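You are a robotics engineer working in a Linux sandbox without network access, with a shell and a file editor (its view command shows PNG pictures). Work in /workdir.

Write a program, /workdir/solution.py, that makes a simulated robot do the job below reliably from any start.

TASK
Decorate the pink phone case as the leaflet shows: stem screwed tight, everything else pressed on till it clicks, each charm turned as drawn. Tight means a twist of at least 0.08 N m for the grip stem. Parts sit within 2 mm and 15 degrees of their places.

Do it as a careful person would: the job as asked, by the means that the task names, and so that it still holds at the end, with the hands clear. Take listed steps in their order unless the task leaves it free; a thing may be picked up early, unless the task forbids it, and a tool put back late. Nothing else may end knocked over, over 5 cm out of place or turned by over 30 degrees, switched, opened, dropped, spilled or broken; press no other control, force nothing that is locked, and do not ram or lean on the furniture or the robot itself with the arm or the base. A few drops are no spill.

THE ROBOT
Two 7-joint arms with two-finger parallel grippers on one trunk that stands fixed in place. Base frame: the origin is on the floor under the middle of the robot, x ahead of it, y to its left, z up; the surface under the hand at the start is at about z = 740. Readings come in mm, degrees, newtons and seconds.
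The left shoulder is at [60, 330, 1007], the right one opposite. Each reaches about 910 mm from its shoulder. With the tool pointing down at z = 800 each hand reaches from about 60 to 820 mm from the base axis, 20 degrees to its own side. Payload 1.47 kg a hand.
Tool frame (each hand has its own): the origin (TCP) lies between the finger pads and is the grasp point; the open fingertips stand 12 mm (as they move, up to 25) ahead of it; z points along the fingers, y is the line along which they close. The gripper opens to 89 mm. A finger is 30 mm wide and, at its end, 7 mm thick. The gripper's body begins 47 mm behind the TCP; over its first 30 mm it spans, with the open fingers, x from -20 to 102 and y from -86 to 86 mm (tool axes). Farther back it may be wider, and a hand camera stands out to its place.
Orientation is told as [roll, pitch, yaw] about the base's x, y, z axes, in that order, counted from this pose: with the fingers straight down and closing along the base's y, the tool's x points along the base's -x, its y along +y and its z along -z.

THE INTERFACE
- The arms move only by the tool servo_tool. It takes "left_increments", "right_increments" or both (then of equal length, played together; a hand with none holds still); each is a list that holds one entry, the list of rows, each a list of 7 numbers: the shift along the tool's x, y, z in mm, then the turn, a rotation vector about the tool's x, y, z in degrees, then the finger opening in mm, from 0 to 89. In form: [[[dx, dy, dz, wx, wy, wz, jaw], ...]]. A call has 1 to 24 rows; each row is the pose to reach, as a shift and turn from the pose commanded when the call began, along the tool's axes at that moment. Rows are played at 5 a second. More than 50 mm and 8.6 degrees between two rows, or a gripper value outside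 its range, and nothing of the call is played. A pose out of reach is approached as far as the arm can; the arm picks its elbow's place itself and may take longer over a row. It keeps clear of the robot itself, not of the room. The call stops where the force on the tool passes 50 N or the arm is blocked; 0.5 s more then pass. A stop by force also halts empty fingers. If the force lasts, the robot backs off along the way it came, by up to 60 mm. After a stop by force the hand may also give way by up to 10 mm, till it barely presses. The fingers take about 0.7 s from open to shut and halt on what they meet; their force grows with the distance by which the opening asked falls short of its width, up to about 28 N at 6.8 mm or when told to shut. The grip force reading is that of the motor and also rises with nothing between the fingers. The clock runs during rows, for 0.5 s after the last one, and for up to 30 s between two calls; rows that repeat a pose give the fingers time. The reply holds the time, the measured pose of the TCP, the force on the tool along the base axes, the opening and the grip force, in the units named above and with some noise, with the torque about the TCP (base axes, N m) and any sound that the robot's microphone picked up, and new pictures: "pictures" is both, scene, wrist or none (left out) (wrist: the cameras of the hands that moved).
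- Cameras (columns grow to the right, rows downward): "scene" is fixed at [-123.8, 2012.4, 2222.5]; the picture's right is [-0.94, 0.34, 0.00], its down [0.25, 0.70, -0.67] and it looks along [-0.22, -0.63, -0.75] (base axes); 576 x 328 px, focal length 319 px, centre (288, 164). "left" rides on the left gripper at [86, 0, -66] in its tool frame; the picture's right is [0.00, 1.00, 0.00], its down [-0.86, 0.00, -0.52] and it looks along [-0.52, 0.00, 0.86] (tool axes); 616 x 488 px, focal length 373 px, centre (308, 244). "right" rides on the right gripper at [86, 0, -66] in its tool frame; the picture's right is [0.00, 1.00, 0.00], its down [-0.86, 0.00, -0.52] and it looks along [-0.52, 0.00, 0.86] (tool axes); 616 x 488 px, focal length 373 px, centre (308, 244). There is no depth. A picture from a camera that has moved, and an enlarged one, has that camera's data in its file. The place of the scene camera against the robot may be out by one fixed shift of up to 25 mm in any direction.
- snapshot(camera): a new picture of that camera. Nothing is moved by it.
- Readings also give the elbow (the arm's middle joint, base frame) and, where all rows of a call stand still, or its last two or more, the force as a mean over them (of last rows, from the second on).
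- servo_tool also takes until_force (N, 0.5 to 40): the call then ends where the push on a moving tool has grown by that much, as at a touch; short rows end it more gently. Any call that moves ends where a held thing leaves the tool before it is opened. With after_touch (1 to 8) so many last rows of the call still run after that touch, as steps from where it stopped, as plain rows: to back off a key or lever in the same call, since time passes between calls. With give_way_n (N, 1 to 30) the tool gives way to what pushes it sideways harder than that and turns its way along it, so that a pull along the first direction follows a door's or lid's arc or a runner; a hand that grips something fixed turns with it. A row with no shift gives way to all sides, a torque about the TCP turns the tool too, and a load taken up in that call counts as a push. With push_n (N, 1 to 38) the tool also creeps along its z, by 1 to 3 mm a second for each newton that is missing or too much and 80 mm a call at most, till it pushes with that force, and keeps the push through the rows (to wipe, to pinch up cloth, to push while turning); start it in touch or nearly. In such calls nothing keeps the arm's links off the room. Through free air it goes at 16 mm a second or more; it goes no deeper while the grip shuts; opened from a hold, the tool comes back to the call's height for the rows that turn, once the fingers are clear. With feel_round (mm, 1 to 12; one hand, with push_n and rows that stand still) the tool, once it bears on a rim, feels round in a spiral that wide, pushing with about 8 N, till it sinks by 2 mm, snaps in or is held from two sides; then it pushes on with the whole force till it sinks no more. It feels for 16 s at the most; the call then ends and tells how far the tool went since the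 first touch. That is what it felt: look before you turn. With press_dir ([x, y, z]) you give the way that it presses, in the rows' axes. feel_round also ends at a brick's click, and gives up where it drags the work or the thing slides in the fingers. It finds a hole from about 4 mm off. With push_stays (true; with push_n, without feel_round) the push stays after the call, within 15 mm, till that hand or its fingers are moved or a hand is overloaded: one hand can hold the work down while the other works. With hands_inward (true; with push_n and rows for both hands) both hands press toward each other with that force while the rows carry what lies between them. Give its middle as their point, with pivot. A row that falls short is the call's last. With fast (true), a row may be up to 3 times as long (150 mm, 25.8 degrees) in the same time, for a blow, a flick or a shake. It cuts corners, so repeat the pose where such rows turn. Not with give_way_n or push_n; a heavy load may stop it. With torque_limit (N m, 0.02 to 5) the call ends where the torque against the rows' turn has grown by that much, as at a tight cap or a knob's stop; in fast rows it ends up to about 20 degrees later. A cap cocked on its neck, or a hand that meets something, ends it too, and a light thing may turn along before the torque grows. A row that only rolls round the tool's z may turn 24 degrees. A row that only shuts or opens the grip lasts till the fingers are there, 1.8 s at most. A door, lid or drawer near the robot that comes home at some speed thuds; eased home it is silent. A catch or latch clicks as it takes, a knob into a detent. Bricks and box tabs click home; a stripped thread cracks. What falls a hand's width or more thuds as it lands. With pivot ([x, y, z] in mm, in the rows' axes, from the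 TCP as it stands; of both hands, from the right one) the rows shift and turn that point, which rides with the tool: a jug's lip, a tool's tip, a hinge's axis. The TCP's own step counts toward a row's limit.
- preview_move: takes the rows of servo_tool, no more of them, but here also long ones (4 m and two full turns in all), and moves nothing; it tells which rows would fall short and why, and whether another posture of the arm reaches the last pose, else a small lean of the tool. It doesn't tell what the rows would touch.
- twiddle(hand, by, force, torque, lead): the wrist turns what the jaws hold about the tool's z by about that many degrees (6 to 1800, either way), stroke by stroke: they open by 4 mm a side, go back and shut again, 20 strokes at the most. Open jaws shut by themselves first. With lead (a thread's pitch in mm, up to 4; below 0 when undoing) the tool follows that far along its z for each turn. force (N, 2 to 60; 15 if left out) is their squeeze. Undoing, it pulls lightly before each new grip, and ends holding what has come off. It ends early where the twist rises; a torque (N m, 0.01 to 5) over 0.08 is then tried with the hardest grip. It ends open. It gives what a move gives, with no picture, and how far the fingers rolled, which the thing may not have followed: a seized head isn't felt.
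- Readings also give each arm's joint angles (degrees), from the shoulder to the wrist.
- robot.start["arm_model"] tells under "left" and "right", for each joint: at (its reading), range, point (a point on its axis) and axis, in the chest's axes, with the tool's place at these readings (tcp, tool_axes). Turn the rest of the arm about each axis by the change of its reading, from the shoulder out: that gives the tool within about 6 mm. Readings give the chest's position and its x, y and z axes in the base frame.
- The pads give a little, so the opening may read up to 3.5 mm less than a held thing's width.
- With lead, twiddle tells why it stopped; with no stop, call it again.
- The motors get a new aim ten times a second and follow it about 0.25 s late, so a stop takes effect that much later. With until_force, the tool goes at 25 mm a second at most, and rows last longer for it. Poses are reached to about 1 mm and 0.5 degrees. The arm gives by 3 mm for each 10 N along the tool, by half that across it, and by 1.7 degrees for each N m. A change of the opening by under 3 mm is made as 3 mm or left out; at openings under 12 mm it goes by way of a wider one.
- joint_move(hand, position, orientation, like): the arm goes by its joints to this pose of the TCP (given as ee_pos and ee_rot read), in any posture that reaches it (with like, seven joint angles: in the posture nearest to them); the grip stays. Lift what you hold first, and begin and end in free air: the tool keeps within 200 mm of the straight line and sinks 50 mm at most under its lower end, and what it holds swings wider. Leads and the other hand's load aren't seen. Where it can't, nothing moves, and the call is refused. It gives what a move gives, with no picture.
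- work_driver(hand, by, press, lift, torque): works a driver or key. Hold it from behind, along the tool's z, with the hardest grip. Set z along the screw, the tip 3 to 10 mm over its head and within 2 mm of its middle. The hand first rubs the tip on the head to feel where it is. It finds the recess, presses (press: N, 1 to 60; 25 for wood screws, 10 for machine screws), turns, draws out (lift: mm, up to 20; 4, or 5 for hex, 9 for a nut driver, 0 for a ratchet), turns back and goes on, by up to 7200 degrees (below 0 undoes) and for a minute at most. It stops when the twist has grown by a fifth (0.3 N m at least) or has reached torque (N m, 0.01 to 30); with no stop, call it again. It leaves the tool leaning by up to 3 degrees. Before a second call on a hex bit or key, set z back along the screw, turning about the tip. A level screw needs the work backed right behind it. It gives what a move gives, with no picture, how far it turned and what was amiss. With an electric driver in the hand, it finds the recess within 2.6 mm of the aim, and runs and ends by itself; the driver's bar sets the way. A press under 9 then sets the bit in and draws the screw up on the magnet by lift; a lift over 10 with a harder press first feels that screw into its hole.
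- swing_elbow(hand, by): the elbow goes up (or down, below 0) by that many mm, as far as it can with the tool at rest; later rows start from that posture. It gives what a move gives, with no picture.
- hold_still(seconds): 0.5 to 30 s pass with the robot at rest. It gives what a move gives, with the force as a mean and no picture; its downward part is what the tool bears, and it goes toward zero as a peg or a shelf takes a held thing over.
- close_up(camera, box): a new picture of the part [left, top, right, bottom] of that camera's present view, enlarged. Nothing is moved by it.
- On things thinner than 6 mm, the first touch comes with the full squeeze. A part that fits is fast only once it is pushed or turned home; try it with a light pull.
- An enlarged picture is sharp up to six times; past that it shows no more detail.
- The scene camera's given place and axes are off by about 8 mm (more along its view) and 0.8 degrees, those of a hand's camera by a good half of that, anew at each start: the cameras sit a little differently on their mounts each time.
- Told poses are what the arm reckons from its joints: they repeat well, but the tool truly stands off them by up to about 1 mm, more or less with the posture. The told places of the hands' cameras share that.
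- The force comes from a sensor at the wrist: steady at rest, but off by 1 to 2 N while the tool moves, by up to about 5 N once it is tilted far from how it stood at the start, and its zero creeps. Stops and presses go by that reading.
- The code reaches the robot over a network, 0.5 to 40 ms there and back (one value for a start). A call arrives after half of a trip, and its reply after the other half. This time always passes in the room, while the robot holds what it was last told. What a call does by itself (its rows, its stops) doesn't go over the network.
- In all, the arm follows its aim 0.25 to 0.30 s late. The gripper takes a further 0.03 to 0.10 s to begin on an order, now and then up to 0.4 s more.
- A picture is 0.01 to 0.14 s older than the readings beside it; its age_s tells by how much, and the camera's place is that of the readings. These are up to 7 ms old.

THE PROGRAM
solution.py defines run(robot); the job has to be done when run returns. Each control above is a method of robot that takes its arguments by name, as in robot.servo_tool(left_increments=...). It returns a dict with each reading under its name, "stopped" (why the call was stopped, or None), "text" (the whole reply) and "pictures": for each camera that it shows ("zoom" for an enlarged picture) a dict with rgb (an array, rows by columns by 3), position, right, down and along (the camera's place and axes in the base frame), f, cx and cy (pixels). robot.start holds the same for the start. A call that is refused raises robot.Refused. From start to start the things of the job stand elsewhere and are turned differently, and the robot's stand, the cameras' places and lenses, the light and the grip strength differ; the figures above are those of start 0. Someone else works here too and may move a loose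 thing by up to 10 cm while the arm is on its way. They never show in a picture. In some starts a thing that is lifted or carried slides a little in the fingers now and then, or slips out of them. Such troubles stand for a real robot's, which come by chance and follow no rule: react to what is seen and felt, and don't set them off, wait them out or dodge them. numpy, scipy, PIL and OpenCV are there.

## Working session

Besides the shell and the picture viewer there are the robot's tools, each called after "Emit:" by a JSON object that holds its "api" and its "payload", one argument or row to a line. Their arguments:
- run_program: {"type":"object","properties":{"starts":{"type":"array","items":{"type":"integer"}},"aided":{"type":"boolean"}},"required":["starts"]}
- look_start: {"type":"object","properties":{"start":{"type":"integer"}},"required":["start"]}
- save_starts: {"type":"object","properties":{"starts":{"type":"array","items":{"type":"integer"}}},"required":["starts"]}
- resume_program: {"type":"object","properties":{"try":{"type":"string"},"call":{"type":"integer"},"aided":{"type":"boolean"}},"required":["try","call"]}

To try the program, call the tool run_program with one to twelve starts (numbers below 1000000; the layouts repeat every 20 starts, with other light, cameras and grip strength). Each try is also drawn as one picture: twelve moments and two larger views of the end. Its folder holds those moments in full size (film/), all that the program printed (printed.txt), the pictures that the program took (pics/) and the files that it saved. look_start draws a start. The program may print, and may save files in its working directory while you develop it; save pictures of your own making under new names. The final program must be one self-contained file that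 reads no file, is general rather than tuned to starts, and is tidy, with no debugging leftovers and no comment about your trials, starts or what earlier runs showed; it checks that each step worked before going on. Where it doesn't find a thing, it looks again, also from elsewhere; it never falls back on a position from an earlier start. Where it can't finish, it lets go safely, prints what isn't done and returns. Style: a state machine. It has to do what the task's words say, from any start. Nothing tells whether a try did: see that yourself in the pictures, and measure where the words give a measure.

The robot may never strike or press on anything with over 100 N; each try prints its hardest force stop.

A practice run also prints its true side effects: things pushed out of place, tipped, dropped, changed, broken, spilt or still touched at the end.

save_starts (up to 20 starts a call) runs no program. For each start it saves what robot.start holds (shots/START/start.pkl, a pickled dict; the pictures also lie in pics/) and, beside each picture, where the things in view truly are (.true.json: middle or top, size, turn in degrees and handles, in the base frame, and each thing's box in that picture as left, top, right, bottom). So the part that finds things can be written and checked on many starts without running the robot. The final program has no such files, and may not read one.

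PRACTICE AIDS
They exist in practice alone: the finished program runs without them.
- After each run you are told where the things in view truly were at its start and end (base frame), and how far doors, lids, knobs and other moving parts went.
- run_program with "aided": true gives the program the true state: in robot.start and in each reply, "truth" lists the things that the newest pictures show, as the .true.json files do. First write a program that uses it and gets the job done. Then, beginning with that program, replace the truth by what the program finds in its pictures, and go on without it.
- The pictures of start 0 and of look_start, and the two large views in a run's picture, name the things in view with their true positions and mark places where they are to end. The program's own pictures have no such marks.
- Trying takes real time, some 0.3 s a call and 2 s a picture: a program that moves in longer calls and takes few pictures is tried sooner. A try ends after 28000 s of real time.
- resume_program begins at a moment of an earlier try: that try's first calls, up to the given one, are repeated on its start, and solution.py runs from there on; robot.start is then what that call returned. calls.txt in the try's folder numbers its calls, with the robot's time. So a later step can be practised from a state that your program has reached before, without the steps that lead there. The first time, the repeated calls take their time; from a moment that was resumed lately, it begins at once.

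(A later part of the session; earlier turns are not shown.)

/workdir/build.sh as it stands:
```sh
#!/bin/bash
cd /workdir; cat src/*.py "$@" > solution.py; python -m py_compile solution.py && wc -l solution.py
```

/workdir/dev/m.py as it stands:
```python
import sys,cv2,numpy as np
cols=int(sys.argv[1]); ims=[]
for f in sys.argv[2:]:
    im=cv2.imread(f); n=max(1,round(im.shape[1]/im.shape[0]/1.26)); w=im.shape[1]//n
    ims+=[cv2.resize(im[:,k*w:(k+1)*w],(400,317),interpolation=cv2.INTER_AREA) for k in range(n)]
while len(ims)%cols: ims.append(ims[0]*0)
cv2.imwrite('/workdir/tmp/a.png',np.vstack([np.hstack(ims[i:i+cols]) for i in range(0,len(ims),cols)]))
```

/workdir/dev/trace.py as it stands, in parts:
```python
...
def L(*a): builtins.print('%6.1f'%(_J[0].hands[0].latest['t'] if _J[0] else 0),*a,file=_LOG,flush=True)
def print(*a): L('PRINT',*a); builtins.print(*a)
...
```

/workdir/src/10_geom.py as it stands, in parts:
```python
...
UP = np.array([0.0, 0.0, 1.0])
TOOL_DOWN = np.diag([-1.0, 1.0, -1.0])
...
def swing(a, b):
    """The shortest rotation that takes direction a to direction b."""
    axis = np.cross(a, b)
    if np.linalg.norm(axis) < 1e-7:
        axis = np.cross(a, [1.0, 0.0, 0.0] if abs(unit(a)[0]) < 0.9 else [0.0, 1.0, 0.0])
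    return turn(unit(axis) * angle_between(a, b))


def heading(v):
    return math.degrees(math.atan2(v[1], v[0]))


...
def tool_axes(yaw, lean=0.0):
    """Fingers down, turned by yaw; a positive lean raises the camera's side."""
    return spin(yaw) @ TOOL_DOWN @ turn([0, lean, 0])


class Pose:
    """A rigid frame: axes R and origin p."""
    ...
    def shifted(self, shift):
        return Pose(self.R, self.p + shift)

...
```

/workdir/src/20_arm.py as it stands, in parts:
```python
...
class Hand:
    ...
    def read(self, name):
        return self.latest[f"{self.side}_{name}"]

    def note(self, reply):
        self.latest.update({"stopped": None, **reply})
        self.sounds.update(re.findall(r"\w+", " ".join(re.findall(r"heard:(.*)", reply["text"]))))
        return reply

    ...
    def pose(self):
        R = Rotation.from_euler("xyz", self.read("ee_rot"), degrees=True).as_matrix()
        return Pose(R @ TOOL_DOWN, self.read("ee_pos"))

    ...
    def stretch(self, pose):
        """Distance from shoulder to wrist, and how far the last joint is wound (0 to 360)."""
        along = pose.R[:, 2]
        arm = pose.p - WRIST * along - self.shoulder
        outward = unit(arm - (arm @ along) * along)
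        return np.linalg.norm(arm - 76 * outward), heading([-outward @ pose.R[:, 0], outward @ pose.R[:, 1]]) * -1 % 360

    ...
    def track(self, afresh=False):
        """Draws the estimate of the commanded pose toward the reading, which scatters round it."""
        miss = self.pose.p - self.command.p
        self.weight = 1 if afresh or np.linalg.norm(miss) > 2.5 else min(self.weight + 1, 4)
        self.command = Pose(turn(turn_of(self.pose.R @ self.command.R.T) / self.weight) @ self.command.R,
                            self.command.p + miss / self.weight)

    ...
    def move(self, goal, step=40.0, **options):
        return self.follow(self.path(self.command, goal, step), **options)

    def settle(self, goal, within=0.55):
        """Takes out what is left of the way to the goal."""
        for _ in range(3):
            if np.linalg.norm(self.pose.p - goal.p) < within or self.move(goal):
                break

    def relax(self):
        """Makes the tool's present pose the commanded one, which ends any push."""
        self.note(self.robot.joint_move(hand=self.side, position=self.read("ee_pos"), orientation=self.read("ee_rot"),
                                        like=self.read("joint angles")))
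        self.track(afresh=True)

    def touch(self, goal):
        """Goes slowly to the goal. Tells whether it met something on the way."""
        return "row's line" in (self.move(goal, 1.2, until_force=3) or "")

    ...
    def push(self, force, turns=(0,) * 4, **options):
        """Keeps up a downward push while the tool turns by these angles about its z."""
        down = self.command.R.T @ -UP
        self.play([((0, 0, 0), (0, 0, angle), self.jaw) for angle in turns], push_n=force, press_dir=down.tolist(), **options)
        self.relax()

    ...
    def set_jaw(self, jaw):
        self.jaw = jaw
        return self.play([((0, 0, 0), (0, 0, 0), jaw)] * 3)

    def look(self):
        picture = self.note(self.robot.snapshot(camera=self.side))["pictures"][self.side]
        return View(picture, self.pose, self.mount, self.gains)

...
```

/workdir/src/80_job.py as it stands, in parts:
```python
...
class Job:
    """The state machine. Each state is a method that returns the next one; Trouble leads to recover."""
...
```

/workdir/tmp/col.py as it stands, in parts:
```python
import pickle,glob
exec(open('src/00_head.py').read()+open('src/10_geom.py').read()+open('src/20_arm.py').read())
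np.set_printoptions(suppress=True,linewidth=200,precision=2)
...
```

Emit:
{"api": "run_program", "payload": {
  "starts": [4,18,19,7,10,12],
  "aided": true
}}

```text
start 4: the program ran to its end; ended at 53 s after 46 calls; force stops 0; side effects: none; picture: runs/024_start4/film.png
truly, at the start (base frame, mm): star charm middle [639.0, 265.0, 758.0], turned -80.0 degrees; round charm middle [698.0, 270.0, 754.0], turned -90.0 degrees; triangle charm middle [675.0, -81.0, 754.0], turned -115.0 degrees; square charm middle [598.0, 270.0, 754.0], turned -60.0 degrees; heart charm middle [623.0, -80.0, 754.0], turned -50.0 degrees; diamond charm middle [698.0, -30.0, 754.0], turned -120.0 degrees; hexagon charm middle [673.0, 320.0, 754.0], turned -75.0 degrees; camera guard middle [594.0, 410.0, 744.0], turned -2.0 degrees; grip stem middle [598.0, -30.0, 759.0], turned -90.0 degrees; grip disc middle [475.0, -169.0, 745.0], turned 162.0 degrees; oval charm middle [623.0, 320.0, 754.0], turned -65.0 degrees; charm case middle [638.0, 120.0, 762.0], turned -90.0 degrees; pentagon charm middle [649.0, -30.0, 754.0], turned -65.0 degrees; small purple plug middle [657.0, 591.0, 744.0], turned -90.0 degrees; purple lead middle [538.0, 615.0, 742.0]; leaflet middle [875.0, 148.0, 873.0], turned -98.0 degrees
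truly, at the end (base frame, mm): star charm middle [639.0, 265.0, 758.0], turned -80.0 degrees; round charm middle [698.0, 270.0, 754.0], turned -90.0 degrees; triangle charm middle [675.0, -81.0, 754.0], turned -115.0 degrees; square charm middle [598.0, 270.0, 754.0], turned -60.0 degrees; heart charm middle [623.0, -80.0, 754.0], turned -50.0 degrees; diamond charm middle [698.0, -30.0, 754.0], turned -120.0 degrees; hexagon charm middle [673.0, 320.0, 754.0], turned -75.0 degrees; camera guard middle [594.0, 410.0, 744.0], turned -2.0 degrees; grip stem middle [598.0, -30.0, 759.0], turned -90.0 degrees; grip disc middle [475.0, -169.0, 745.0], turned 162.0 degrees; oval charm middle [623.0, 320.0, 754.0], turned -65.0 degrees; charm case middle [638.0, 120.0, 762.0], turned -90.0 degrees
case: the arm fell short
case: the arm fell short
case: the arm fell short
parking: the arm fell short
Not done: stem, guard, round, star, heart, square, triangle, hexagon, diamond, disc

start 18: the program ran to its end; ended at 652 s after 399 calls; force stops 0; side effects: none; picture: runs/024_start18/film.png
truly, at the start (base frame, mm): star charm middle [649.0, 120.0, 754.0], turned -70.0 degrees; round charm middle [700.0, 131.0, 758.0], turned -114.0 degrees; triangle charm middle [654.0, -220.0, 758.0], turned -176.0 degrees; square charm middle [607.0, 136.0, 758.0], turned 1.0 degrees; heart charm middle [607.0, -239.0, 758.0], turned 139.0 degrees; diamond charm middle [698.0, -180.0, 754.0], turned -120.0 degrees; hexagon charm middle [673.0, 170.0, 754.0], turned -75.0 degrees; camera guard middle [461.0, -15.0, 744.0], turned -80.0 degrees; grip stem middle [598.0, -180.0, 759.0], turned -90.0 degrees; grip disc middle [835.0, -184.0, 745.0],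 turned -162.0 degrees; pentagon charm middle [649.0, -180.0, 754.0], turned -65.0 degrees; charm case middle [638.0, -30.0, 762.0], turned -90.0 degrees; oval charm middle [623.0, 170.0, 754.0], turned -65.0 degrees
truly, at the end (base frame, mm): star charm middle [704.0, -52.0, 771.0], turned -90.0 degrees; round charm middle [671.0, -52.0, 771.0], turned -127.0 degrees; triangle charm middle [607.0, -5.0, 771.0], turned -86.0 degrees; square charm middle [604.0, -56.0, 771.0], turned -5.0 degrees; heart charm middle [586.0, -31.0, 771.0], turned -90.0 degrees; diamond charm middle [568.0, -6.0, 771.0], turned -91.0 degrees; hexagon charm middle [568.0, -56.0, 771.0], turned -90.0 degrees; camera guard middle [684.0, -12.0, 770.0], turned -90.0 degrees; grip stem middle [633.0, -31.0, 776.0], turned 102.0 degrees; grip disc middle [633.0, -31.0, 787.0], turned -128.0 degrees; oval charm middle [623.0, 170.0, 754.0], turned -65.0 degrees
The case is decorated.

start 19: the program ran to its end; ended at 638 s after 403 calls; force stops 0; side effects: none; picture: runs/024_start19/film.png
truly, at the start (base frame, mm): star charm middle [583.0, 230.0, 758.0], turned 11.0 degrees; round charm middle [698.0, 220.0, 754.0], turned -90.0 degrees; triangle charm middle [675.0, -131.0, 754.0], turned -115.0 degrees; square charm middle [645.0, 229.0, 758.0], turned 27.0 degrees; heart charm middle [614.0, -123.0, 758.0], turned -108.0 degrees; diamond charm middle [709.0, -120.0, 758.0], turned -20.0 degrees; hexagon charm middle [704.0, 260.0, 758.0], turned -108.0 degrees; camera guard middle [474.0, 240.0, 744.0], turned 66.0 degrees; grip stem middle [598.0, -80.0, 759.0], turned -90.0 degrees; grip disc middle [758.0, -8.0, 745.0], turned 175.0 degrees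; pentagon charm middle [649.0, -80.0, 754.0], turned -65.0 degrees; charm case middle [638.0, 70.0, 762.0], turned -90.0 degrees; oval charm middle [623.0, 270.0, 754.0], turned -65.0 degrees
truly, at the end (base frame, mm): round charm middle [671.0, 49.0, 771.0], turned -106.0 degrees; triangle charm middle [607.0, 95.0, 771.0], turned -90.0 degrees; square charm middle [604.0, 45.0, 771.0], turned 1.0 degrees; heart charm middle [586.0, 70.0, 771.0], turned -90.0 degrees; diamond charm middle [568.0, 95.0, 771.0], turned 93.0 degrees; hexagon charm middle [568.0, 45.0, 771.0], turned -150.0 degrees; camera guard middle [684.0, 89.0, 770.0], turned 90.0 degrees; grip stem middle [633.0, 70.0, 776.0], turned 103.0 degrees; grip disc middle [633.0, 70.0, 787.0], turned -165.0 degrees; purple lead middle [538.0, 565.0, 742.0]
star: there is no free way
The case is decorated.

start 7: the program ran to its end; ended at 583 s after 381 calls; force stops 0; side effects: none; picture: runs/024_start7/film.png
truly, at the start (base frame, mm): star charm middle [505.0, 232.0, 758.0], turned 107.0 degrees; round charm middle [548.0, 220.0, 754.0], turned -90.0 degrees; triangle charm middle [509.0, -125.0, 758.0], turned 12.0 degrees; square charm middle [448.0, 220.0, 754.0], turned -60.0 degrees; heart charm middle [473.0, -130.0, 754.0], turned -50.0 degrees; diamond charm middle [548.0, -80.0, 754.0], turned -120.0 degrees; hexagon charm middle [523.0, 270.0, 754.0], turned -75.0 degrees; camera guard middle [338.0, 57.0, 744.0], turned -76.0 degrees; grip stem middle [448.0, -80.0, 759.0], turned -90.0 degrees; grip disc middle [341.0, -66.0, 745.0], turned -142.0 degrees; oval charm middle [473.0, 270.0, 754.0], turned -65.0 degrees; pentagon charm middle [499.0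, -80.0, 754.0], turned -65.0 degrees; charm case middle [488.0, 70.0, 762.0], turned -90.0 degrees; leaflet middle [720.0, 151.0, 873.0], turned -95.0 degrees
truly, at the end (base frame, mm): star charm middle [553.0, 50.0, 771.0], turned 54.0 degrees; round charm middle [521.0, 49.0, 771.0], turned -98.0 degrees; triangle charm middle [453.0, 97.0, 771.0], turned 30.0 degrees; square charm middle [454.0, 45.0, 771.0], turned -89.0 degrees; heart charm middle [436.0, 70.0, 771.0], turned -90.0 degrees; diamond charm middle [418.0, 95.0, 771.0], turned -90.0 degrees; hexagon charm middle [418.0, 45.0, 771.0], turned -90.0 degrees; camera guard middle [534.0, 89.0, 770.0], turned -90.0 degrees; grip stem middle [483.0, 70.0, 776.0], turned 110.0 degrees; grip disc middle [483.0, 70.0, 787.0], turned -120.0 degrees; oval charm middle [473.0, 270.0, 754.0], turned -65.0 degrees; purple lead middle [388.0, 565.0, 742.0]; pocket power bank middle [623.0, 595.0, 771.0], turned -90.0 degrees; charm case middle [487.0, 70.0, 762.0], turned -90.0 degrees
The case is decorated.

start 10: the program ran to its end; ended at 641 s after 412 calls; force stops 0; side effects: none; picture: runs/024_start10/film.png
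truly, at the start (base frame, mm): star charm middle [538.0, 159.0, 758.0], turned -159.0 degrees; round charm middle [598.0, 170.0, 754.0], turned -90.0 degrees; triangle charm middle [575.0, -181.0, 754.0], turned -115.0 degrees; square charm middle [498.0, 170.0, 754.0], turned -60.0 degrees; heart charm middle [523.0, -180.0, 754.0], turned -50.0 degrees; diamond charm middle [598.0, -130.0, 754.0], turned -120.0 degrees; hexagon charm middle [573.0, 220.0, 754.0], turned -75.0 degrees; camera guard middle [411.0, 117.0, 744.0], turned -108.0 degrees; grip stem middle [498.0, -130.0, 759.0], turned -90.0 degrees; grip disc middle [360.0, 25.0, 745.0], turned 60.0 degrees; oval charm middle [523.0, 220.0, 754.0], turned -65.0 degrees; charm case middle [538.0, 20.0, 762.0], turned -90.0 degrees; pentagon charm middle [549.0, -130.0, 754.0], turned -65.0 degrees; small purple plug middle [557.0, 491.0, 744.0], turned -90.0 degrees; purple lead middle [438.0, 515.0, 742.0]; large purple plug middle [558.0, 539.0, 744.0], turned -90.0 degrees
truly, at the end (base frame, mm): star charm middle [604.0, -2.0, 771.0], turned -164.0 degrees; round charm middle [572.0, -1.0, 771.0], turned -106.0 degrees; triangle charm middle [507.0, 45.0, 771.0], turned -90.0 degrees; square charm middle [505.0, -5.0, 771.0], turned -90.0 degrees; heart charm middle [486.0, 20.0, 771.0], turned -90.0 degrees; diamond charm middle [469.0, 45.0, 771.0], turned -91.0 degrees; hexagon charm middle [469.0, -5.0, 771.0], turned -90.0 degrees; camera guard middle [585.0, 39.0, 770.0], turned -90.0 degrees; grip stem middle [534.0, 20.0, 776.0], turned 102.0 degrees; grip disc middle [534.0, 20.0, 787.0], turned 72.0 degrees; pocket power bank middle [673.0, 545.0, 771.0], turned -90.0 degrees
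round: stopped in row 9 (left hand): the held thing left the tool; the commanded pose is now the measured one
The case is decorated.

start 12: the program ran to its end; ended at 614 s after 408 calls; force stops 0; side effects: none; picture: runs/024_start12/film.png
truly, at the start (base frame, mm): star charm middle [549.0, 120.0, 754.0], turned -70.0 degrees; round charm middle [598.0, 120.0, 754.0], turned -90.0 degrees; triangle charm middle [575.0, -231.0, 754.0], turned -115.0 degrees; square charm middle [498.0, 120.0, 754.0], turned -60.0 degrees; heart charm middle [529.0, -241.0, 758.0], turned -96.0 degrees; diamond charm middle [598.0, -180.0, 754.0], turned -120.0 degrees; hexagon charm middle [573.0, 170.0, 754.0], turned -75.0 degrees; camera guard middle [648.0, 64.0, 744.0], turned 137.0 degrees; grip stem middle [498.0, -180.0, 759.0], turned -90.0 degrees; grip disc middle [408.0, 91.0, 745.0], turned -177.0 degrees; pentagon charm middle [549.0, -180.0, 754.0], turned -65.0 degrees; charm case middle [538.0, -30.0, 762.0], turned -90.0 degrees; oval charm middle [523.0, 170.0, 754.0], turned -65.0 degrees
truly, at the end (base frame, mm): star charm middle [605.0, -51.0, 771.0], turned -90.0 degrees; round charm middle [572.0, -51.0, 771.0], turned -103.0 degrees; triangle charm middle [507.0, -6.0, 771.0], turned -96.0 degrees; square charm middle [505.0, -56.0, 771.0], turned -90.0 degrees; heart charm middle [486.0, -31.0, 771.0], turned -89.0 degrees; hexagon charm middle [469.0, -56.0, 771.0], turned -89.0 degrees; camera guard middle [584.0, -11.0, 770.0], turned -90.0 degrees; grip stem middle [533.0, -30.0, 776.0], turned 107.0 degrees; grip disc middle [533.0, -30.0, 787.0], turned 167.0 degrees; purple lead middle [438.0, 465.0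, 742.0]; pocket power bank middle [673.0, 495.0, 771.0], turned -90.0 degrees; pocket power bank middle [673.0, 550.0, 771.0], turned -90.0 degrees
guard: it is no longer where it was
The case is decorated.
```

```bash
cd /workdir; python dev/sum.py 024 | cut -c1-220
```

```text
##### 024_start10

49.3 stem: T2 r(0,0,0,1.5) =>z776 y103 T0
177.2 guard: T0 l(0,0,0,0.0) =>z770 y-90 T0
225.2 round: T1 l(0,0,0,0.0) !!stopped in row 9 (left hand): the held thing left the tool; the commanded pose is now the measured one RECOVER
247.7 round: T0 l(0,0,0,1.5) =>z771 y-106 T0
310.5 star: T0 l(90,0,-10,1.5) =>z771 y-164 T0
352.2 heart: T0 r(90,0,0,0.8) =>z771 y-90 T0
400.6 square: T0 l(0,0,-7,0.0) =>z771 y-90 T0
444.8 triangle: T1 r(270,0,-3,0.8) =>z771 y-90 T0
490.8 hexagon: T0 l(90,0,0,0.8) =>z771 y-90 T0
542.6 diamond: T0 r(-35.5,0,0,0.8) =>z771 y-90 T0
589.8 disc: T0 l(0,0,0,1.5) =>z787 y72 T0 FINISH !!The case is decorated.
##### 024_start12

47.2 stem: T2 r(0,0,0,1.5) =>z776 y108 T0
157.1 guard: T0 l(0,0,0,0.0) !!it is no longer where it was RECOVER
177.6 guard: T0 l(0,0,-7,0.0) =>z770 y-90 T0
228.5 round: T0 l(0,0,0,0.8) =>z771 y-103 T0
271.2 star: T0 l(90,0,-10,1.5) =>z771 y-91 T0
314.5 heart: T2 r(90,0,0,1.5) =>z771 y-90 T0
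367.3 square: T0 l(0,0,-7,0.0) =>z771 y-90 T0
414.7 triangle: T2 r(270,0,-3,0.8) =>z771 y-96 T0
463.4 hexagon: T0 l(90,0,0,0.8) =>z771 y-90 T0
509.4 diamond: T2 r(-35.5,0,0,0.8) =>z771 y-91 T0
556.3 disc: T0 r(0,0,0,1.5) =>z787 y167 T0 FINISH !!The case is decorated.
##### 024_start18

49.8 stem: T2 r(0,0,0,1.5) =>z776 y102 T0
171.8 guard: T0 r(0,0,0,0.0) =>z770 y-89 T0
216.0 round: T0 l(0,5,-3,0.8) =>z771 y-127 T0
264.0 star: T0 l(90,10,-10,0.0) =>z771 y-90 T0
311.3 heart: T3 r(90,0,0,1.5) =>z771 y-90 T0
359.9 square: T1 l(0,0,-7,1.5) =>z772 y-5 T0 TAMP =>z771 y-5 T0
445.4 triangle: T0 r(90,0,-7,1.5) =>z771 y-86 T0
500.1 hexagon: T0 l(90,0,0,0.8) =>z771 y-90 T0
548.3 diamond: T0 r(-35.5,0,0,1.5) =>z771 y-91 T0
592.8 disc: T0 r(0,-23,10,0.0) =>z787 y-128 T0 FINISH !!The case is decorated.
##### 024_start19

48.6 stem: T2 r(0,0,0,1.5) =>z776 y103 T0
176.5 guard: T0 l(0,0,0,0.0) =>z770 y90 T0
229.7 round: T0 l(0,0,0,0.8) =>z771 y-106 T0
275.3 star: T0 l(90,0,-10,1.5) !!there is no free way RECOVER
292.5 star: T0 l(90,0,-10,1.5) =>z771 y-16 T0
332.0 heart: T30 r(0,0,10,1.5) =>z771 y-90 T0
381.3 square: T2 l(0,0,-7,1.5) =>z771 y0 T0
431.3 triangle: T1 r(270,0,-3,0.8) =>z771 y-90 T0
484.2 hexagon: T0 l(90,0,0,1.5) =>z771 y-150 T0
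536.1 diamond: T0 r(-35.5,0,0,1.5) =>z771 y93 T0
587.5 disc: T0 r(0,5,3,0.8) =>z787 y-165 T0 FINISH !!The case is decorated.
##### 024_start4
 !!the arm fell short RECOVER !!the arm fell short RECOVER !!the arm fell short RECOVER FINISH !!the arm fell short !!stem, guard, round, star, heart, square, triangle, hexagon, diamond, disc
##### 024_start7

44.5 stem: T2 l(0,0,0,1.5) =>z776 y110 T0
178.1 guard: T0 l(0,0,0,0.0) =>z770 y-89 T0
222.9 round: T0 l(0,0,0,0.0) =>z771 y-98 T0
262.6 star: T0 l(270,0,0,1.5) =>z771 y54 T0
302.1 heart: T0 r(90,0,-10,1.5) =>z771 y-90 T0
348.1 square: T0 l(0,0,-7,0.8) =>z771 y-90 T0
397.0 triangle: T1 r(90,0,-7,1.5) =>z771 y31 T0
440.4 hexagon: T0 l(90,0,0,1.5) =>z771 y-90 T0
488.6 diamond: T2 r(-35.5,0,0,1.5) =>z771 y-90 T0
533.4 disc: T0 l(0,0,0,1.5) =>z787 y-120 T0 FINISH !!The case is decorated.
```

```bash
cd /workdir && cut -c1-330 runs/024_start4/trace.txt | head -32; grep -B12 -A4 "no free way" runs/024_start19/trace.txt | cut -c1-200; awk '$1>=359 && $1<=446' runs/024_start18/trace.txt | grep -v " #" | cut -c1-200
```

```text
   0.0 == survey 
   2.3    #1 l [ 535.2  317.4 1029.7] w312 E186 F [0.1 0.6 0.1] gap 88.8 left hand out of reach, approached as far as the arm can: row 8 (row 8: joint 7 at its end (1 is at the shoulder); short by 8.0 mm and 10.0 degrees)
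   3.9    #3 r [ 340.  -190.6 1099.8] w333 E-68 F [0.1 0.1 0. ] gap 88.8
   4.8    #5 l [ 536.   316.8 1029.9] w313 E187 F [0.  0.1 0. ] gap 88.8 left hand out of reach, approached as far as the arm can: row 1 (row 1: joint 7 at its end (1 is at the shoulder); short by 6.0 mm and 7.0 degrees)
   6.2    #7 r [ 429.8 -129.1 1120.3] w333 E-35 F [ 0.1 -0.1  0.3] gap 88.8
  10.5    #9 r [ 339.8 -399.8 1020.1] w260 E-92 F [-0.2 -0.1  0.2] gap 88.8
  11.5    #10 r [ 339.8 -399.8 1020. ] w260 E-70 F [ 0.  -0.1  0.2] gap 88.8 right hand out of reach, approached as far as the arm can: row 1
  12.4    #11 l [ 536.   316.8 1029.9] w313 E187 F [-0.1  0.2  0.4] gap 88.8 left hand out of reach, approached as far as the arm can: row 1
  13.2    #12 l [ 536.   316.8 1029.9] w313 E187 F [-0.1  0.   0.2] gap 88.8 left hand out of reach, approached as far as the arm can: row 1 (row 1: joint 7 at its end (1 is at the shoulder); short by 7.0 mm and 7.0 degrees)
  13.2 PRINT case: the arm fell short
  13.2 == recover 
  14.4    #13 l [ 536.   316.8 1029.9] w313 E187 F [0.  0.1 0.2] gap 88.8
  15.2    #14 l [ 536.   316.8 1029.9] w313 E187 F [-0.1  0.2  0.4] gap 88.8
  17.4    #15 l [ 534.4  316.3 1079.4] w313 E166 F [0.  0.1 0. ] gap 88.8
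  17.4 == survey 
  18.2    #16 l [ 534.4  316.3 1079.2] w313 E166 F [-0.1  0.   0. ] gap 88.8 left hand out of reach, approached as far as the arm can: row 1 (row 1: joint 7 at its end (1 is at the shoulder); short by 4.0 mm and 8.0 degrees)
  22.3    #18 r [ 340.5 -189.6 1099.7] w334 E-57 F [-0.1  0.   0. ] gap 88.8
  23.1    #20 l [ 534.5  316.2 1079.3] w313 E166 F [ 0.3 -0.2  0.1] gap 88.8 left hand out of reach, approached as far as the arm can: row 1 (row 1: joint 7 at its end (1 is at the shoulder); short by 5.0 mm and 7.0 degrees)
  24.6    #22 r [ 430.8 -130.3 1120.2] w333 E-28 F [ 0.  -0.1  0.3] gap 88.8
  28.9    #24 r [ 339.5 -400.4 1019.9] w260 E-77 F [-0.1  0.1  0.1] gap 88.8
  29.9    #25 r [ 339.7 -400.2 1020. ] w260 E-46 F [-0.2  0.1  0.1] gap 88.8 right hand out of reach, approached as far as the arm can: row 1
  30.8    #26 l [ 534.5  316.2 1079.3] w313 E166 F [0.2 0.2 0.4] gap 88.8 left hand out of reach, approached as far as the arm can: row 1
  31.6    #27 l [ 534.5  316.1 1079.3] w313 E166 F [0.1 0.2 0.2] gap 88.8 left hand out of reach, approached as far as the arm can: row 1 (row 1: joint 7 at its end (1 is at the shoulder); short by 8.0 mm and 7.0 degrees)
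  31.6 PRINT case: the arm fell short
  31.6 == recover 
  32.8    #28 l [ 534.5  316.2 1079.3] w313 E166 F [0.1 0.2 0.4] gap 88.8
  33.6    #29 l [ 534.6  316.2 1079.3] w313 E173 F [0.1 0.2 0.3] gap 88.8
  34.6    #30 l [ 533.9  316.3 1091.7] w313 E162 F [0.2 0.4 0.2] gap 88.8 left hand out of reach, approached as far as the arm can: row 2 (row 2: joint 7 at its end (1 is at the shoulder); short by 8.0 mm and 0.0 degrees)
  34.6 == survey 
  35.5    #31 l [ 533.9  316.4 1091.5] w313 E162 F [0.1 0.3 0.3] gap 88.8 left hand out of reach, approached as far as the arm can: row 1 (row 1: joint 7 at its end (1 is at the shoulder); short by 5.0 mm and 7.0 degrees)
  39.5    #33 r [ 340.3 -189.2 1099.6] w333 E-36 F [ 0.  -0.2 -0.1] gap 88.8
  40.3    #35 l [ 533.9  316.5 1091.5] w313 E162 F [-0.2  0.1  0.3] gap 88.8 left hand out of reach, approached as far as the arm can: row 1 (row 1: joint 7 at its end (1 is at the shoulder); short by 5.0 mm and 7.0 degrees)
 279.8  fit inspect [582.69 228.09 755.61] tilt 0.5 yaw 10.7 score 126 out 0.82 amiss 0.01 err [-0.5 -0.9 -0.4] T0
 279.8 == decide star
 279.8  plan left (90, 0, -10, 1.5) w 18.8 pick [466. 166.] put [635. 150.] cpu 0.3
 279.8 == pick star
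 283.4    #156 l [591.5 222.8 812.7] w166 E17 F [0.  0.2 0.2] gap 26.9
 285.5    #158 l [591.2 222.9 783.2] w166 E18 F [-0.3  0.2  0.5] gap 26.9
 286.9    #159 l [591.2 222.9 783.3] w166 E18 F [-0.1  0.3  0.7] gap 18.5
 286.9  fit pre [582.59 227.86 755.61] tilt 0.1 yaw 154.3 score 45 out 0.79 amiss 0.02 err [ 0.4 -1.2 -0.4] T1
 286.9  fit measure_hold [582.67 228.5  755.6 ] tilt 3.2 yaw 150.2 score 25 out 0.75 amiss 0.00 err [ 0.5 -0.5 -0.4] T1
 286.9  held [-10.15  -1.41  27.68] moved [-0.2  -0.61  0.  ] turn [1.96 2.54 4.46]
 286.9 == carry star
 288.4    #161 l [590.9 223.1 794.6] w166 E18 F [-0.3  0.4  0.4] gap 18.5
 288.4 PRINT star: there is no free way
 288.4 == recover star
 289.9    #162 l [591.  223.1 794.6] w166 E18 F [-0.2  0.4  0.5] gap 26.3
 290.7    #163 l [591.  223.2 794.6] w166 E18 F [0.  0.5 0.3] gap 26.3
 292.5    #164 l [591.  222.7 844.6] w166 E15 F [-0.5  0.2  0.5] gap 26.3
 359.9  case [638.35 -30.05 768.84] moved [ 0.1  -0.79  0.  ] yaw -89.62
 359.9  fit check [586.27 -30.43 768.95] tilt 0.9 yaw -89.4 score 51 out 0.88 amiss 0.01 err [-0.2 -0.4 -0.1] T0
 359.9  TRUTH {'name': 'heart charm', 'centre': [586.0, -30.0, 771.0], 'size': [18.0, 17.0, 12.0], 'yaw': -90.0, 'tilt': 0, 'foot_top_z': [765.0, 777.0]} seat [586.35 -30.4  768.84]
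 359.9 == find square
 369.9  fit inspect [607.28 135.62 754.38] tilt 1.1 yaw 90.9 score 92 out 0.83 amiss 0.01 err [ 0.3 -0.3 -1.7] T0
 369.9 == decide square
 369.9  plan left (0, 0, -7, 1.5) w 14.8 pick [508. 111.] put [596. 126.] cpu 0.1
 369.9 == pick square
 379.5  fit pre [607.58 136.23 754.38] tilt 0.3 yaw -179.4 score 48 out 0.92 amiss 0.00 err [ 0.6  0.2 -1.7] T1
 379.5  fit measure_hold [606.66 136.38 754.39] tilt 3.5 yaw -173.1 score -26 out 0.59 amiss 0.26 err [-0.2  0.4 -1.7] T1
 379.5  held [-7.14  1.12 27.27] moved [-0.17  0.91 -0.01] turn [-3.11  1.43 -6.09]
 379.5 == carry square
 386.0 == gauge square
 386.0  case [639.   -29.92 768.68] moved [ 0.32 -0.47  0.  ] yaw -89.78
 386.0  fit measure_hold [604.52 -54.69 804.79] tilt 1.9 yaw -179.6 score -14 out 0.67 amiss 0.25 err [-0.4  1.3 -1.3] T4
 386.0  held [-7.21  1.23 27.26] moved [-0.06  0.11 -0.01] turn [-0.  0. -0.]
 391.6  > touch  [ 0.2 -5.6  2.7] {'snap'}
 393.8 == insert square
 393.8  case [639.04 -30.   768.68] moved [ 0.08 -0.13  0.  ] yaw -89.69
 393.8  fit measure_hold [605.07 -56.45 799.34] tilt 1.3 yaw 179.5 score -13 out 0.67 amiss 0.23 err [-0.9 -0.4 -0.7] T4
 393.8  held [-5.93  1.16 25.96] moved [ 1.31 -0.01 -0.02] turn [ 0.  0. -0.]
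 398.3  > touch  [-0.3 -0.7  3.8] 
 400.1  > press 6 [-0.7 -0.5  3.8] 
 411.9  > push 10 [-0.2 -0.5  1.6] 
 415.5  > press 17 [-0.5  0.   1.9] 
 420.1  > press 25 [-0.5 -0.1  1.9] 
 420.1 == release square
 425.0 == check square
 426.8  case [639.83 -29.99 768.68] moved [0.71 0.12 0.  ] yaw -89.87
 426.8  fit check [605.72 -55.   769.88] tilt 1.7 yaw 174.2 score 51 out 0.95 amiss 0.01 err [ 0.7  0.  -0.2] T0
 426.8  TRUTH {'name': 'square charm', 'centre': [605.0, -55.0, 772.0], 'size': [15.0, 15.0, 12.0], 'yaw': -5.0, 'tilt': 0, 'foot_top_z': [767.0, 778.0]} seat [605.88 -55.06 768.68]
 426.8 == tamp square
 443.6 == check square
 445.4  case [639.75 -30.08 768.68] moved [-0.15  0.01  0.  ] yaw -90.05
 445.4  fit check [605.7  -55.   768.57] tilt 1.1 yaw 174.4 score 47 out 0.85 amiss 0.01 err [ 0.7  0.  -0.5] T0
 445.4  TRUTH {'name': 'square charm', 'centre': [605.0, -55.0, 771.0], 'size': [15.0, 15.0, 12.0], 'yaw': -5.0, 'tilt': 0, 'foot_top_z': [765.0, 777.0]} seat [605.73 -55.05 768.68]
 445.4 == find triangle
```

```bash
cd /workdir && python - <<'E'
import pickle,numpy as np
np.set_printoptions(suppress=True,precision=0,linewidth=200)
for k in range(20):
    d=pickle.load(open(f'shots/{k}/start.pkl','rb'))
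    print(k,*[ (np.array(d[s+'_joint angles']),np.array(d[s+'_ee_pos']),round(d[s+'_ee_rot'][2])) for s in ('left','right')],np.array(d['chest position']))
E
```

```text
0 (array([  40.,  -10.,  -13.,  122.,   -2.,   67., -152.]), array([440., 143., 998.]), 0) (array([  79.,  -34.,  -45.,  119.,  -23.,   86., -139.]), array([ 411., -212., 1072.]), 0) [   0.    0. 1007.]
1 (array([  38.,  -19.,  -15.,  119.,   -5.,   79., -155.]), array([ 421.,  192., 1064.]), 0) (array([  59.,  -26.,  -21.,  120.,   -9.,   84., -140.]), array([ 364., -145., 1089.]), 0) [   0.   -0. 1007.]
2 (array([  53.,  -28.,  -17.,  120.,   -8.,   87., -142.]), array([ 357.,  161., 1101.]), 0) (array([  62.,  -22.,  -23.,  120.,   -9.,   80., -138.]), array([ 373., -120., 1068.]), 0) [   0.   -0. 1007.]
3 (array([  85.,  -39.,  -46.,  116.,  -27.,   92., -136.]), array([ 405.,  224., 1094.]), 0) (array([  26.,   -4.,    5.,  109.,    0.,   75., -149.]), array([ 453.,  -93., 1044.]), 0) [   0.    0. 1007.]
4 (array([ 113.,  -55.,  -77.,   97.,  -54.,   96., -144.]), array([ 567.,  336., 1020.]), 0) (array([  55.,  -11.,  -26.,  115.,   -5.,   75., -149.]), array([ 443., -135., 1042.]), 0) [   0.   -0. 1007.]
5 (array([  38.,  -21.,  -16.,  126.,   -6.,   74., -155.]), array([ 416.,  204., 1032.]), 0) (array([  55.,  -19.,  -17.,  117.,   -5.,   81., -140.]), array([ 376., -108., 1075.]), 0) [  -0.    0. 1007.]
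6 (array([  41.,  -12.,  -14.,  114.,   -3.,   78., -152.]), array([ 439.,  146., 1059.]), 0) (array([  82.,  -29.,  -47.,  118.,  -22.,   83., -139.]), array([ 421., -190., 1065.]), 0) [  -0.    0. 1007.]
7 (array([  37.,  -23.,  -16.,  123.,   -6.,   79., -156.]), array([ 409.,  217., 1060.]), 0) (array([  85.,  -25.,  -50.,  116.,  -19.,   80., -139.]), array([ 431., -167., 1056.]), 0) [   0.    0. 1007.]
8 (array([  53.,  -26.,  -17.,  118.,   -7.,   86., -142.]), array([ 362.,  150., 1101.]), 0) (array([ -64.,   32.,   92.,  106.,  -33.,   78., -144.]), array([ 543., -229.,  998.]), 0) [  -0.   -0. 1007.]
9 (array([  51.,  -17.,  -13.,  111.,   -4.,   86., -141.]), array([ 378.,  104., 1106.]), 0) (array([  78.,  -37.,  -42.,  116.,  -24.,   93., -139.]), array([ 400., -233., 1106.]), 0) [  -0.   -0. 1007.]
10 (array([  78.,  -20.,  -58.,  120.,  -18.,   72., -152.]), array([ 475.,  235., 1008.]), 0) (array([  78.,  -36.,  -45.,  123.,  -25.,   84., -139.]), array([ 408., -221., 1057.]), 0) [  -0.    0. 1007.]
11 (array([ 120.,  -33.,  -97.,   99.,  -33.,   78., -151.]), array([580., 277., 997.]), 0) (array([  82.,  -25.,  -50.,  122.,  -20.,   75., -140.]), array([ 429., -172., 1022.]), 0) [   0.    0. 1007.]
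12 (array([  38.,  -15.,   -1.,  114.,   -0.,   80., -143.]), array([ 382.,   88., 1077.]), 0) (array([  80.,  -33.,  -48.,  123.,  -24.,   81., -138.]), array([ 416., -204., 1042.]), 0) [   0.   -0. 1007.]
13 (array([  40.,  -13.,  -14.,  117.,   -3.,   76., -152.]), array([ 435.,  159., 1050.]), 0) (array([  64.,  -37.,  -44.,  129.,  -25.,   81., -150.]), array([ 411., -290., 1032.]), 0) [   0.   -0. 1007.]
14 (array([  36.,  -27.,  -16.,  124.,   -7.,   82., -158.]), array([ 396.,  241., 1073.]), 0) (array([  83.,  -19.,  -50.,  117.,  -15.,   75., -142.]), array([ 439., -147., 1034.]), 0) [  -0.    0. 1007.]
15 (array([  39.,  -17.,   -3.,  116.,   -1.,   81., -144.]), array([ 378.,  102., 1079.]), 0) (array([  68.,  -29.,  -52.,  124.,  -23.,   76., -155.]), array([ 454., -296., 1020.]), 0) [  -0.   -0. 1007.]
16 (array([  62.,  -29.,  -24.,  122.,  -11.,   85., -138.]), array([ 358.,  157., 1087.]), 0) (array([  83.,  -22.,  -51.,  122.,  -17.,   73., -140.]), array([ 434., -160., 1014.]), 0) [  -0.    0. 1007.]
17 (array([  39.,  -13.,  -14.,  124.,   -3.,   68., -153.]), array([ 434.,  161., 1002.]), 0) (array([  76.,  -39.,  -45.,  126.,  -26.,   84., -138.]), array([ 399., -232., 1049.]), 0) [   0.   -0. 1007.]
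18 (array([  51.,  -18.,  -13.,  113.,   -4.,   84., -141.]), array([ 378.,  104., 1095.]), 0) (array([  79.,  -34.,  -47.,  126.,  -25.,   80., -138.]), array([ 412., -211., 1031.]), 0) [   0.    0. 1007.]
19 (array([  61.,  -26.,  -23.,  119.,  -10.,   85., -139.]), array([ 364.,  142., 1093.]), 0) (array([  83.,  -22.,  -51.,  122.,  -18.,   72., -141.]), array([ 434., -160., 1012.]), 0) [   0.   -0. 1007.]
```

```bash
cd /workdir && python - <<'E'
p='src/20_arm.py'; s=open(p).read()
old=s[s.index("    def relax(self):"):s.index("    def touch(self")]
new='''    def joint_move(self, pose, like):
        orientation = Rotation.from_matrix(pose.R @ TOOL_DOWN).as_euler("xyz", degrees=True)
        self.note(self.robot.joint_move(hand=self.side, position=pose.p.tolist(), orientation=orientation.tolist(), like=like))
        self.track(afresh=True)

    def relax(self):
        """Makes the tool's present pose the commanded one, which ends any push."""
        self.joint_move(self.pose, self.read("joint angles"))

    def straighten(self, pose):
        """Goes to a pose high in free air, with the elbow straight up."""
        bearing, winding = heading(pose.p - self.shoulder), self.stretch(pose)[1]
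        self.joint_move(pose, [-self.sign * bearing, -15, 0, 120, 0, 75, self.sign * (winding - 180)])

'''
s=s.replace(old,new)
open(p,'w').write(s)
E
cat > dev/probe_h.py <<'E'

def run(robot):
    J=Job(robot); _J[0]=J
    l,r=J.hands
    def st(tag):
        for h in J.hands: L(tag,h.side,np.array(h.read('joint angles')),'elbow',np.array(h.read('elbow')),'w',np.array(h.stretch(h.pose)),h.pose.p)
    for h in J.hands:
        place=np.array([340,h.sign*400,1020.])
        h.straighten(Pose(tool_axes(heading(place-h.shoulder)+180),place))
    st('park')
    for rl,rr in ((180,180),(230,140),(120,240)):
        c=np.array([430,0,900.])
        P={}
        for h,w in ((l,rl),(r,rr)):
            R=swing(-UP,[0,-h.sign,0])@tool_axes(w+h.sign*20)
            P[h]=Pose(R,c+[0,h.sign*25,0])
            h.jaw=5 if h is l else 24
            L('stop',h.move(P[h].shifted([0,h.sign*60,0]),30))
        st('far')
        L('stop',l.move(P[l],10)); l.settle(P[l])
        L('stop',r.move(P[r].shifted([0,-30,0]),10)); r.look(); 
        robot.snapshot(camera='scene')
        r.set_jaw(10)
        L('stop',r.move(P[r].shifted([0,-7,0]),5,until_force=6))
        L('touch',r.touch(P[r].shifted([0,6,0])))
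        st('touch'); r.look()
        r.move(P[r].shifted([0,-60,0]),10); l.move(P[l].shifted([0,60,0]),10)
    for h in J.hands:
        place=np.array([340,h.sign*400,1020.])
        L('stop',h.move(Pose(tool_axes(heading(place-h.shoulder)+180),place)))
    st('back')
E
./build.sh dev/trace.py dev/probe_h.py
```

```text
1485 solution.py
```

Emit:
{"api": "run_program", "payload": {
  "starts": [4]
}}

```text
start 4: the program ran to its end; ended at 79 s after 44 calls; force stops 0; side effects: none; picture: runs/025_start4/film.png
truly, at the start (base frame, mm): star charm middle [639.0, 265.0, 758.0], turned -80.0 degrees; round charm middle [698.0, 270.0, 754.0], turned -90.0 degrees; triangle charm middle [675.0, -81.0, 754.0], turned -115.0 degrees; square charm middle [598.0, 270.0, 754.0], turned -60.0 degrees; heart charm middle [623.0, -80.0, 754.0], turned -50.0 degrees; diamond charm middle [698.0, -30.0, 754.0], turned -120.0 degrees; hexagon charm middle [673.0, 320.0, 754.0], turned -75.0 degrees; camera guard middle [594.0, 410.0, 744.0], turned -2.0 degrees; grip stem middle [598.0, -30.0, 759.0], turned -90.0 degrees; grip disc middle [475.0, -169.0, 745.0], turned 162.0 degrees; oval charm middle [623.0, 320.0, 754.0], turned -65.0 degrees; charm case middle [638.0, 120.0, 762.0], turned -90.0 degrees; pentagon charm middle [649.0, -30.0, 754.0], turned -65.0 degrees; small purple plug middle [657.0, 591.0, 744.0], turned -90.0 degrees; purple lead middle [538.0, 615.0, 742.0]; leaflet middle [875.0, 148.0, 873.0], turned -98.0 degrees
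truly, at the end (base frame, mm): star charm middle [639.0, 265.0, 758.0], turned -80.0 degrees; round charm middle [698.0, 270.0, 754.0], turned -90.0 degrees; square charm middle [598.0, 270.0, 754.0], turned -60.0 degrees; hexagon charm middle [673.0, 320.0, 754.0], turned -75.0 degrees; camera guard middle [594.0, 410.0, 744.0], turned -2.0 degrees; grip disc middle [475.0, -169.0, 745.0], turned 162.0 degrees; oval charm middle [623.0, 320.0, 754.0], turned -65.0 degrees; purple lead middle [538.0, 615.0, 742.0]
```

```bash
cd /workdir && cut -c1-260 runs/025_start4/trace.txt; ls runs/025_start4/pics
```

```text
   3.7    #1 l [ 339.6  400.4 1019.3] w180 E1 F [0.4 0.3 0.3] gap 88.8
   7.4    #2 r [ 339.8 -400.3 1019.8] w180 E-5 F [0.  0.  0.2] gap 88.8
   7.4 park left [-13.7 -38.   -0.4 141.3  -0.2  76.6   0.3] elbow [ -74.8  296.9 1270. ] w [334.98 180.  ] [ 339.6  400.5 1019.8]
   7.4 park right [-12.4 -37.8  -1.3 141.2  -0.8  76.7   0.7] elbow [ -75.1 -301.  1271. ] w [335.76 180.07] [ 339.8 -400.3 1019.8]
  10.8    #3 l [429.4  84.4 900.6] w184 E-14 F [ 0.7 -0.5  1.6] gap 4.8
  10.8 stop None
  14.2    #4 r [430.4 -84.8 899.7] w176 E17 F [-0.8 -0.2  0.5] gap 23.5
  14.2 stop None
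  14.2 far left [  8.2  20.1  -8.6 139.5  91.2  92.7 -49.3] elbow [ 208.9  316.8 1263.9] w [307.66 183.93] [429.2  84.7 900.8]
  14.2 far right [  9.4  20.4  -9.9 139.2  91.4  93.1 -49.4] elbow [ 210.1 -314.1 1264. ] w [309.12 176.28] [430.4 -84.8 899.7]
  16.1    #5 l [428.9  24.7 900.3] w184 E-7 F [1.1 0.1 1.6] gap 4.8
  16.1 stop None
  17.1    #6 l [429.   24.9 900.4] w184 E-7 F [1.1 0.1 1.5] gap 4.8
  18.1    #7 l [429.7  25.  900.3] w184 E-7 F [ 0.9 -0.1  1.8] gap 4.8
  19.5    #8 r [429.9 -54.7 900.2] w176 E12 F [-1.1 -0.3  0.4] gap 23.5
  19.5 stop None
  21.0    #10 r [429.8 -54.6 899.3] w176 E14 F [-1.1 -0.2  0.5] gap 9.7
  22.8    #11 r [430.1 -32.3 899.6] w176 E11 F [-1.1 -0.2  0.4] gap 9.7
  22.8 stop None
  25.3    #12 r [429.7 -24.  899.1] w176 E10 F [-1.  -0.2  0.4] gap 9.7 stopped in row 10 (right hand): the force on the tool changed by as much as was asked (hand on the other arm); the commanded pose now lies on the row's line, as far along as the tool got
  25.3 touch True
  25.3 touch left [ 12.8  20.6  -3.5 138.4  99.4  87.7 -49.1] elbow [ 208.9  299.  1262.9] w [313.85 183.86] [430.1  26.6 900.1]
  25.3 touch right [ 14.3  20.8  -4.6 138.4  99.9  87.9 -49.2] elbow [ 208.9 -296.  1262. ] w [314.3 176.4] [429.7 -24.  899.1]
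  27.6    #14 r [429.6 -85.  900. ] w176 E15 F [-1.2  0.1  0.5] gap 9.7
  29.7    #15 l [429.5  86.  900.3] w184 E-13 F [ 0.7 -0.4  1.8] gap 4.8
  31.9    #16 l [429.6  86.1 900.4] w234 E-11 F [ 0.9 -0.3  1.5] gap 4.8
  31.9 stop None
  33.9    #17 r [429.6 -85.3 899.8] w136 E14 F [-1.1 -0.2  0.5] gap 23.5
  33.9 stop None
  33.9 far left [  6.5  20.   -7.2 139.5  90.8  92.2   0.8] elbow [ 209.  320. 1265.] w [307.6  234.03] [429.6  86.1 900.5]
  33.9 far right [  8.   20.1  -8.5 139.4  90.9  92.5  -9.4] elbow [ 209.1 -316.9 1264. ] w [308.16 136.24] [429.6 -85.3 899.8]
  36.1    #18 l [429.9  24.9 899.9] w234 E-5 F [ 1.  -0.1  1.7] gap 4.8
  36.1 stop None
  37.7    #19 r [430.2 -55.1 899.5] w136 E11 F [-0.9 -0.3  0.7] gap 23.5
  37.7 stop None
  39.2    #21 r [430.2 -55.2 899.5] w136 E11 F [-0.8 -0.3  0.5] gap 9.2
  41.0    #22 r [429.7 -32.1 899.7] w136 E8 F [-1.  -0.2  0.4] gap 9.2
  41.0 stop None
  43.5    #23 r [430.  -23.8 899.2] w136 E7 F [-0.9 -0.2  0.5] gap 9.2 stopped in row 10 (right hand): the force on the tool changed by as much as was asked (hand on the other arm); the commanded pose now lies on the row's line, as far along as the tool got
  43.5 touch True
  43.5 touch left [ 11.3  20.6  -2.  138.4  99.2  87.2   1. ] elbow [ 209.   301.9 1263. ] w [314.06 233.98] [430.4  26.8 899.8]
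  43.5 touch right [ 12.8  20.9  -3.1 138.1  99.6  87.7  -9.1] elbow [ 211.  -298.8 1262.1] w [315.3  136.25] [430.  -23.8 899.2]
  45.8    #25 r [430.  -86.  899.9] w136 E13 F [-0.9 -0.3  0.6] gap 9.2
  48.0    #26 l [430.   86.6 899.7] w234 E-10 F [ 0.9 -0.5  1.5] gap 4.8
  51.7    #27 l [430.1  86.1 900.1] w124 E-8 F [ 0.9 -0.3  1.6] gap 4.8
  51.7 stop None
  55.3    #28 r [430.1 -85.1 900. ] w236 E11 F [-0.8  0.   0.3] gap 23.9
  55.3 stop None
  55.3 far left [   4.5   20.    -5.2  139.5   90.6   91.7 -109.3] elbow [ 209.1  323.  1263.8] w [307.93 123.92] [430.1  86.1 900. ]
  55.3 far right [   6.    20.    -6.4  139.4   90.7   91.8 -109.2] elbow [ 209.1 -320.  1264.1] w [308.51 236.  ] [430.1 -85.1 900. ]
  57.5    #29 l [430.3  25.5 899.8] w124 E-1 F [ 0.9 -0.2  1.6] gap 4.8
  57.5 stop None
  58.5    #30 l [430.4  25.7 899.9] w124 E-1 F [ 0.9 -0.2  1.5] gap 4.8
  59.5    #31 l [429.9  25.1 900. ] w124 E-1 F [ 0.9 -0.4  1.9] gap 4.8
  61.1    #32 r [430.4 -54.9 900.1] w236 E8 F [-0.8  0.   0.4] gap 23.9
  61.1 stop None
  62.6    #34 r [430.4 -55.  900.1] w236 E8 F [-0.9 -0.1  0.4] gap 10.1
  64.4    #35 r [429.6 -31.9 900. ] w236 E4 F [-0.7  0.   0.3] gap 10.1
  64.4 stop None
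  67.0    #36 r [430.4 -23.8 899.8] w236 E4 F [-0.7 -0.9  0.3] gap 10.1 stopped in row 10 (right hand): the force on the tool changed by as much as was asked (hand on the other arm); the commanded pose now lies on the row's line, as far along as the tool got
  67.0 touch True
  67.0 touch left [   9.4   20.8   -0.1  138.1   98.5   86.8 -109. ] elbow [ 211.2  305.  1262.1] w [315.53 123.92] [430.2  26.8 899.6]
  67.0 touch right [  10.9   20.6   -1.1  138.3   99.4   86.6 -109. ] elbow [ 209.1 -302.  1263.1] w [314.91 235.93] [430.4 -23.8 899.8]
  69.2    #38 r [429.9 -84.6 900.2] w236 E10 F [-0.8 -0.2  0.2] gap 10.1
  71.2    #39 l [430.4  86.4 899.7] w124 E-7 F [ 0.8 -0.2  1.5] gap 4.8
  75.0    #40 l [ 340.   401.6 1019.7] w180 E-20 F [ 0.1 -0.1  0.1] gap 4.8
  75.0 stop None
  78.6    #41 r [ 340.8 -400.5 1019.3] w180 E18 F [ 0.   0.2 -0.2] gap 10.1
  78.6 stop None
  78.6 back left [-20.8 -38.    5.  141.2   3.   76.6  -3.3] elbow [ -69.1  276.  1270. ] w [335.27 179.85] [ 340.1  401.4 1019.6]
  78.6 back right [-19.6 -37.7   4.2 141.1   2.8  76.6  -3.2] elbow [ -67.9 -279.8 1270.9] w [336.03 180.26] [ 340.8 -400.5 1019.3]
000_left.json
000_left.png
000_right.json
000_right.png
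000_scene.json
000_scene.png
012_right.json
012_right.png
013_scene.json
013_scene.png
018_right.json
018_right.png
027_right.json
027_right.png
028_scene.json
028_scene.png
033_right.json
033_right.png
044_right.json
044_right.png
045_scene.json
045_scene.png
050_right.json
050_right.png
```

```bash
cd /workdir/runs/025_start4/pics && python ../../../dev/m.py 3 012_right.png 027_right.png 044_right.png
```

```text
(no output)
```

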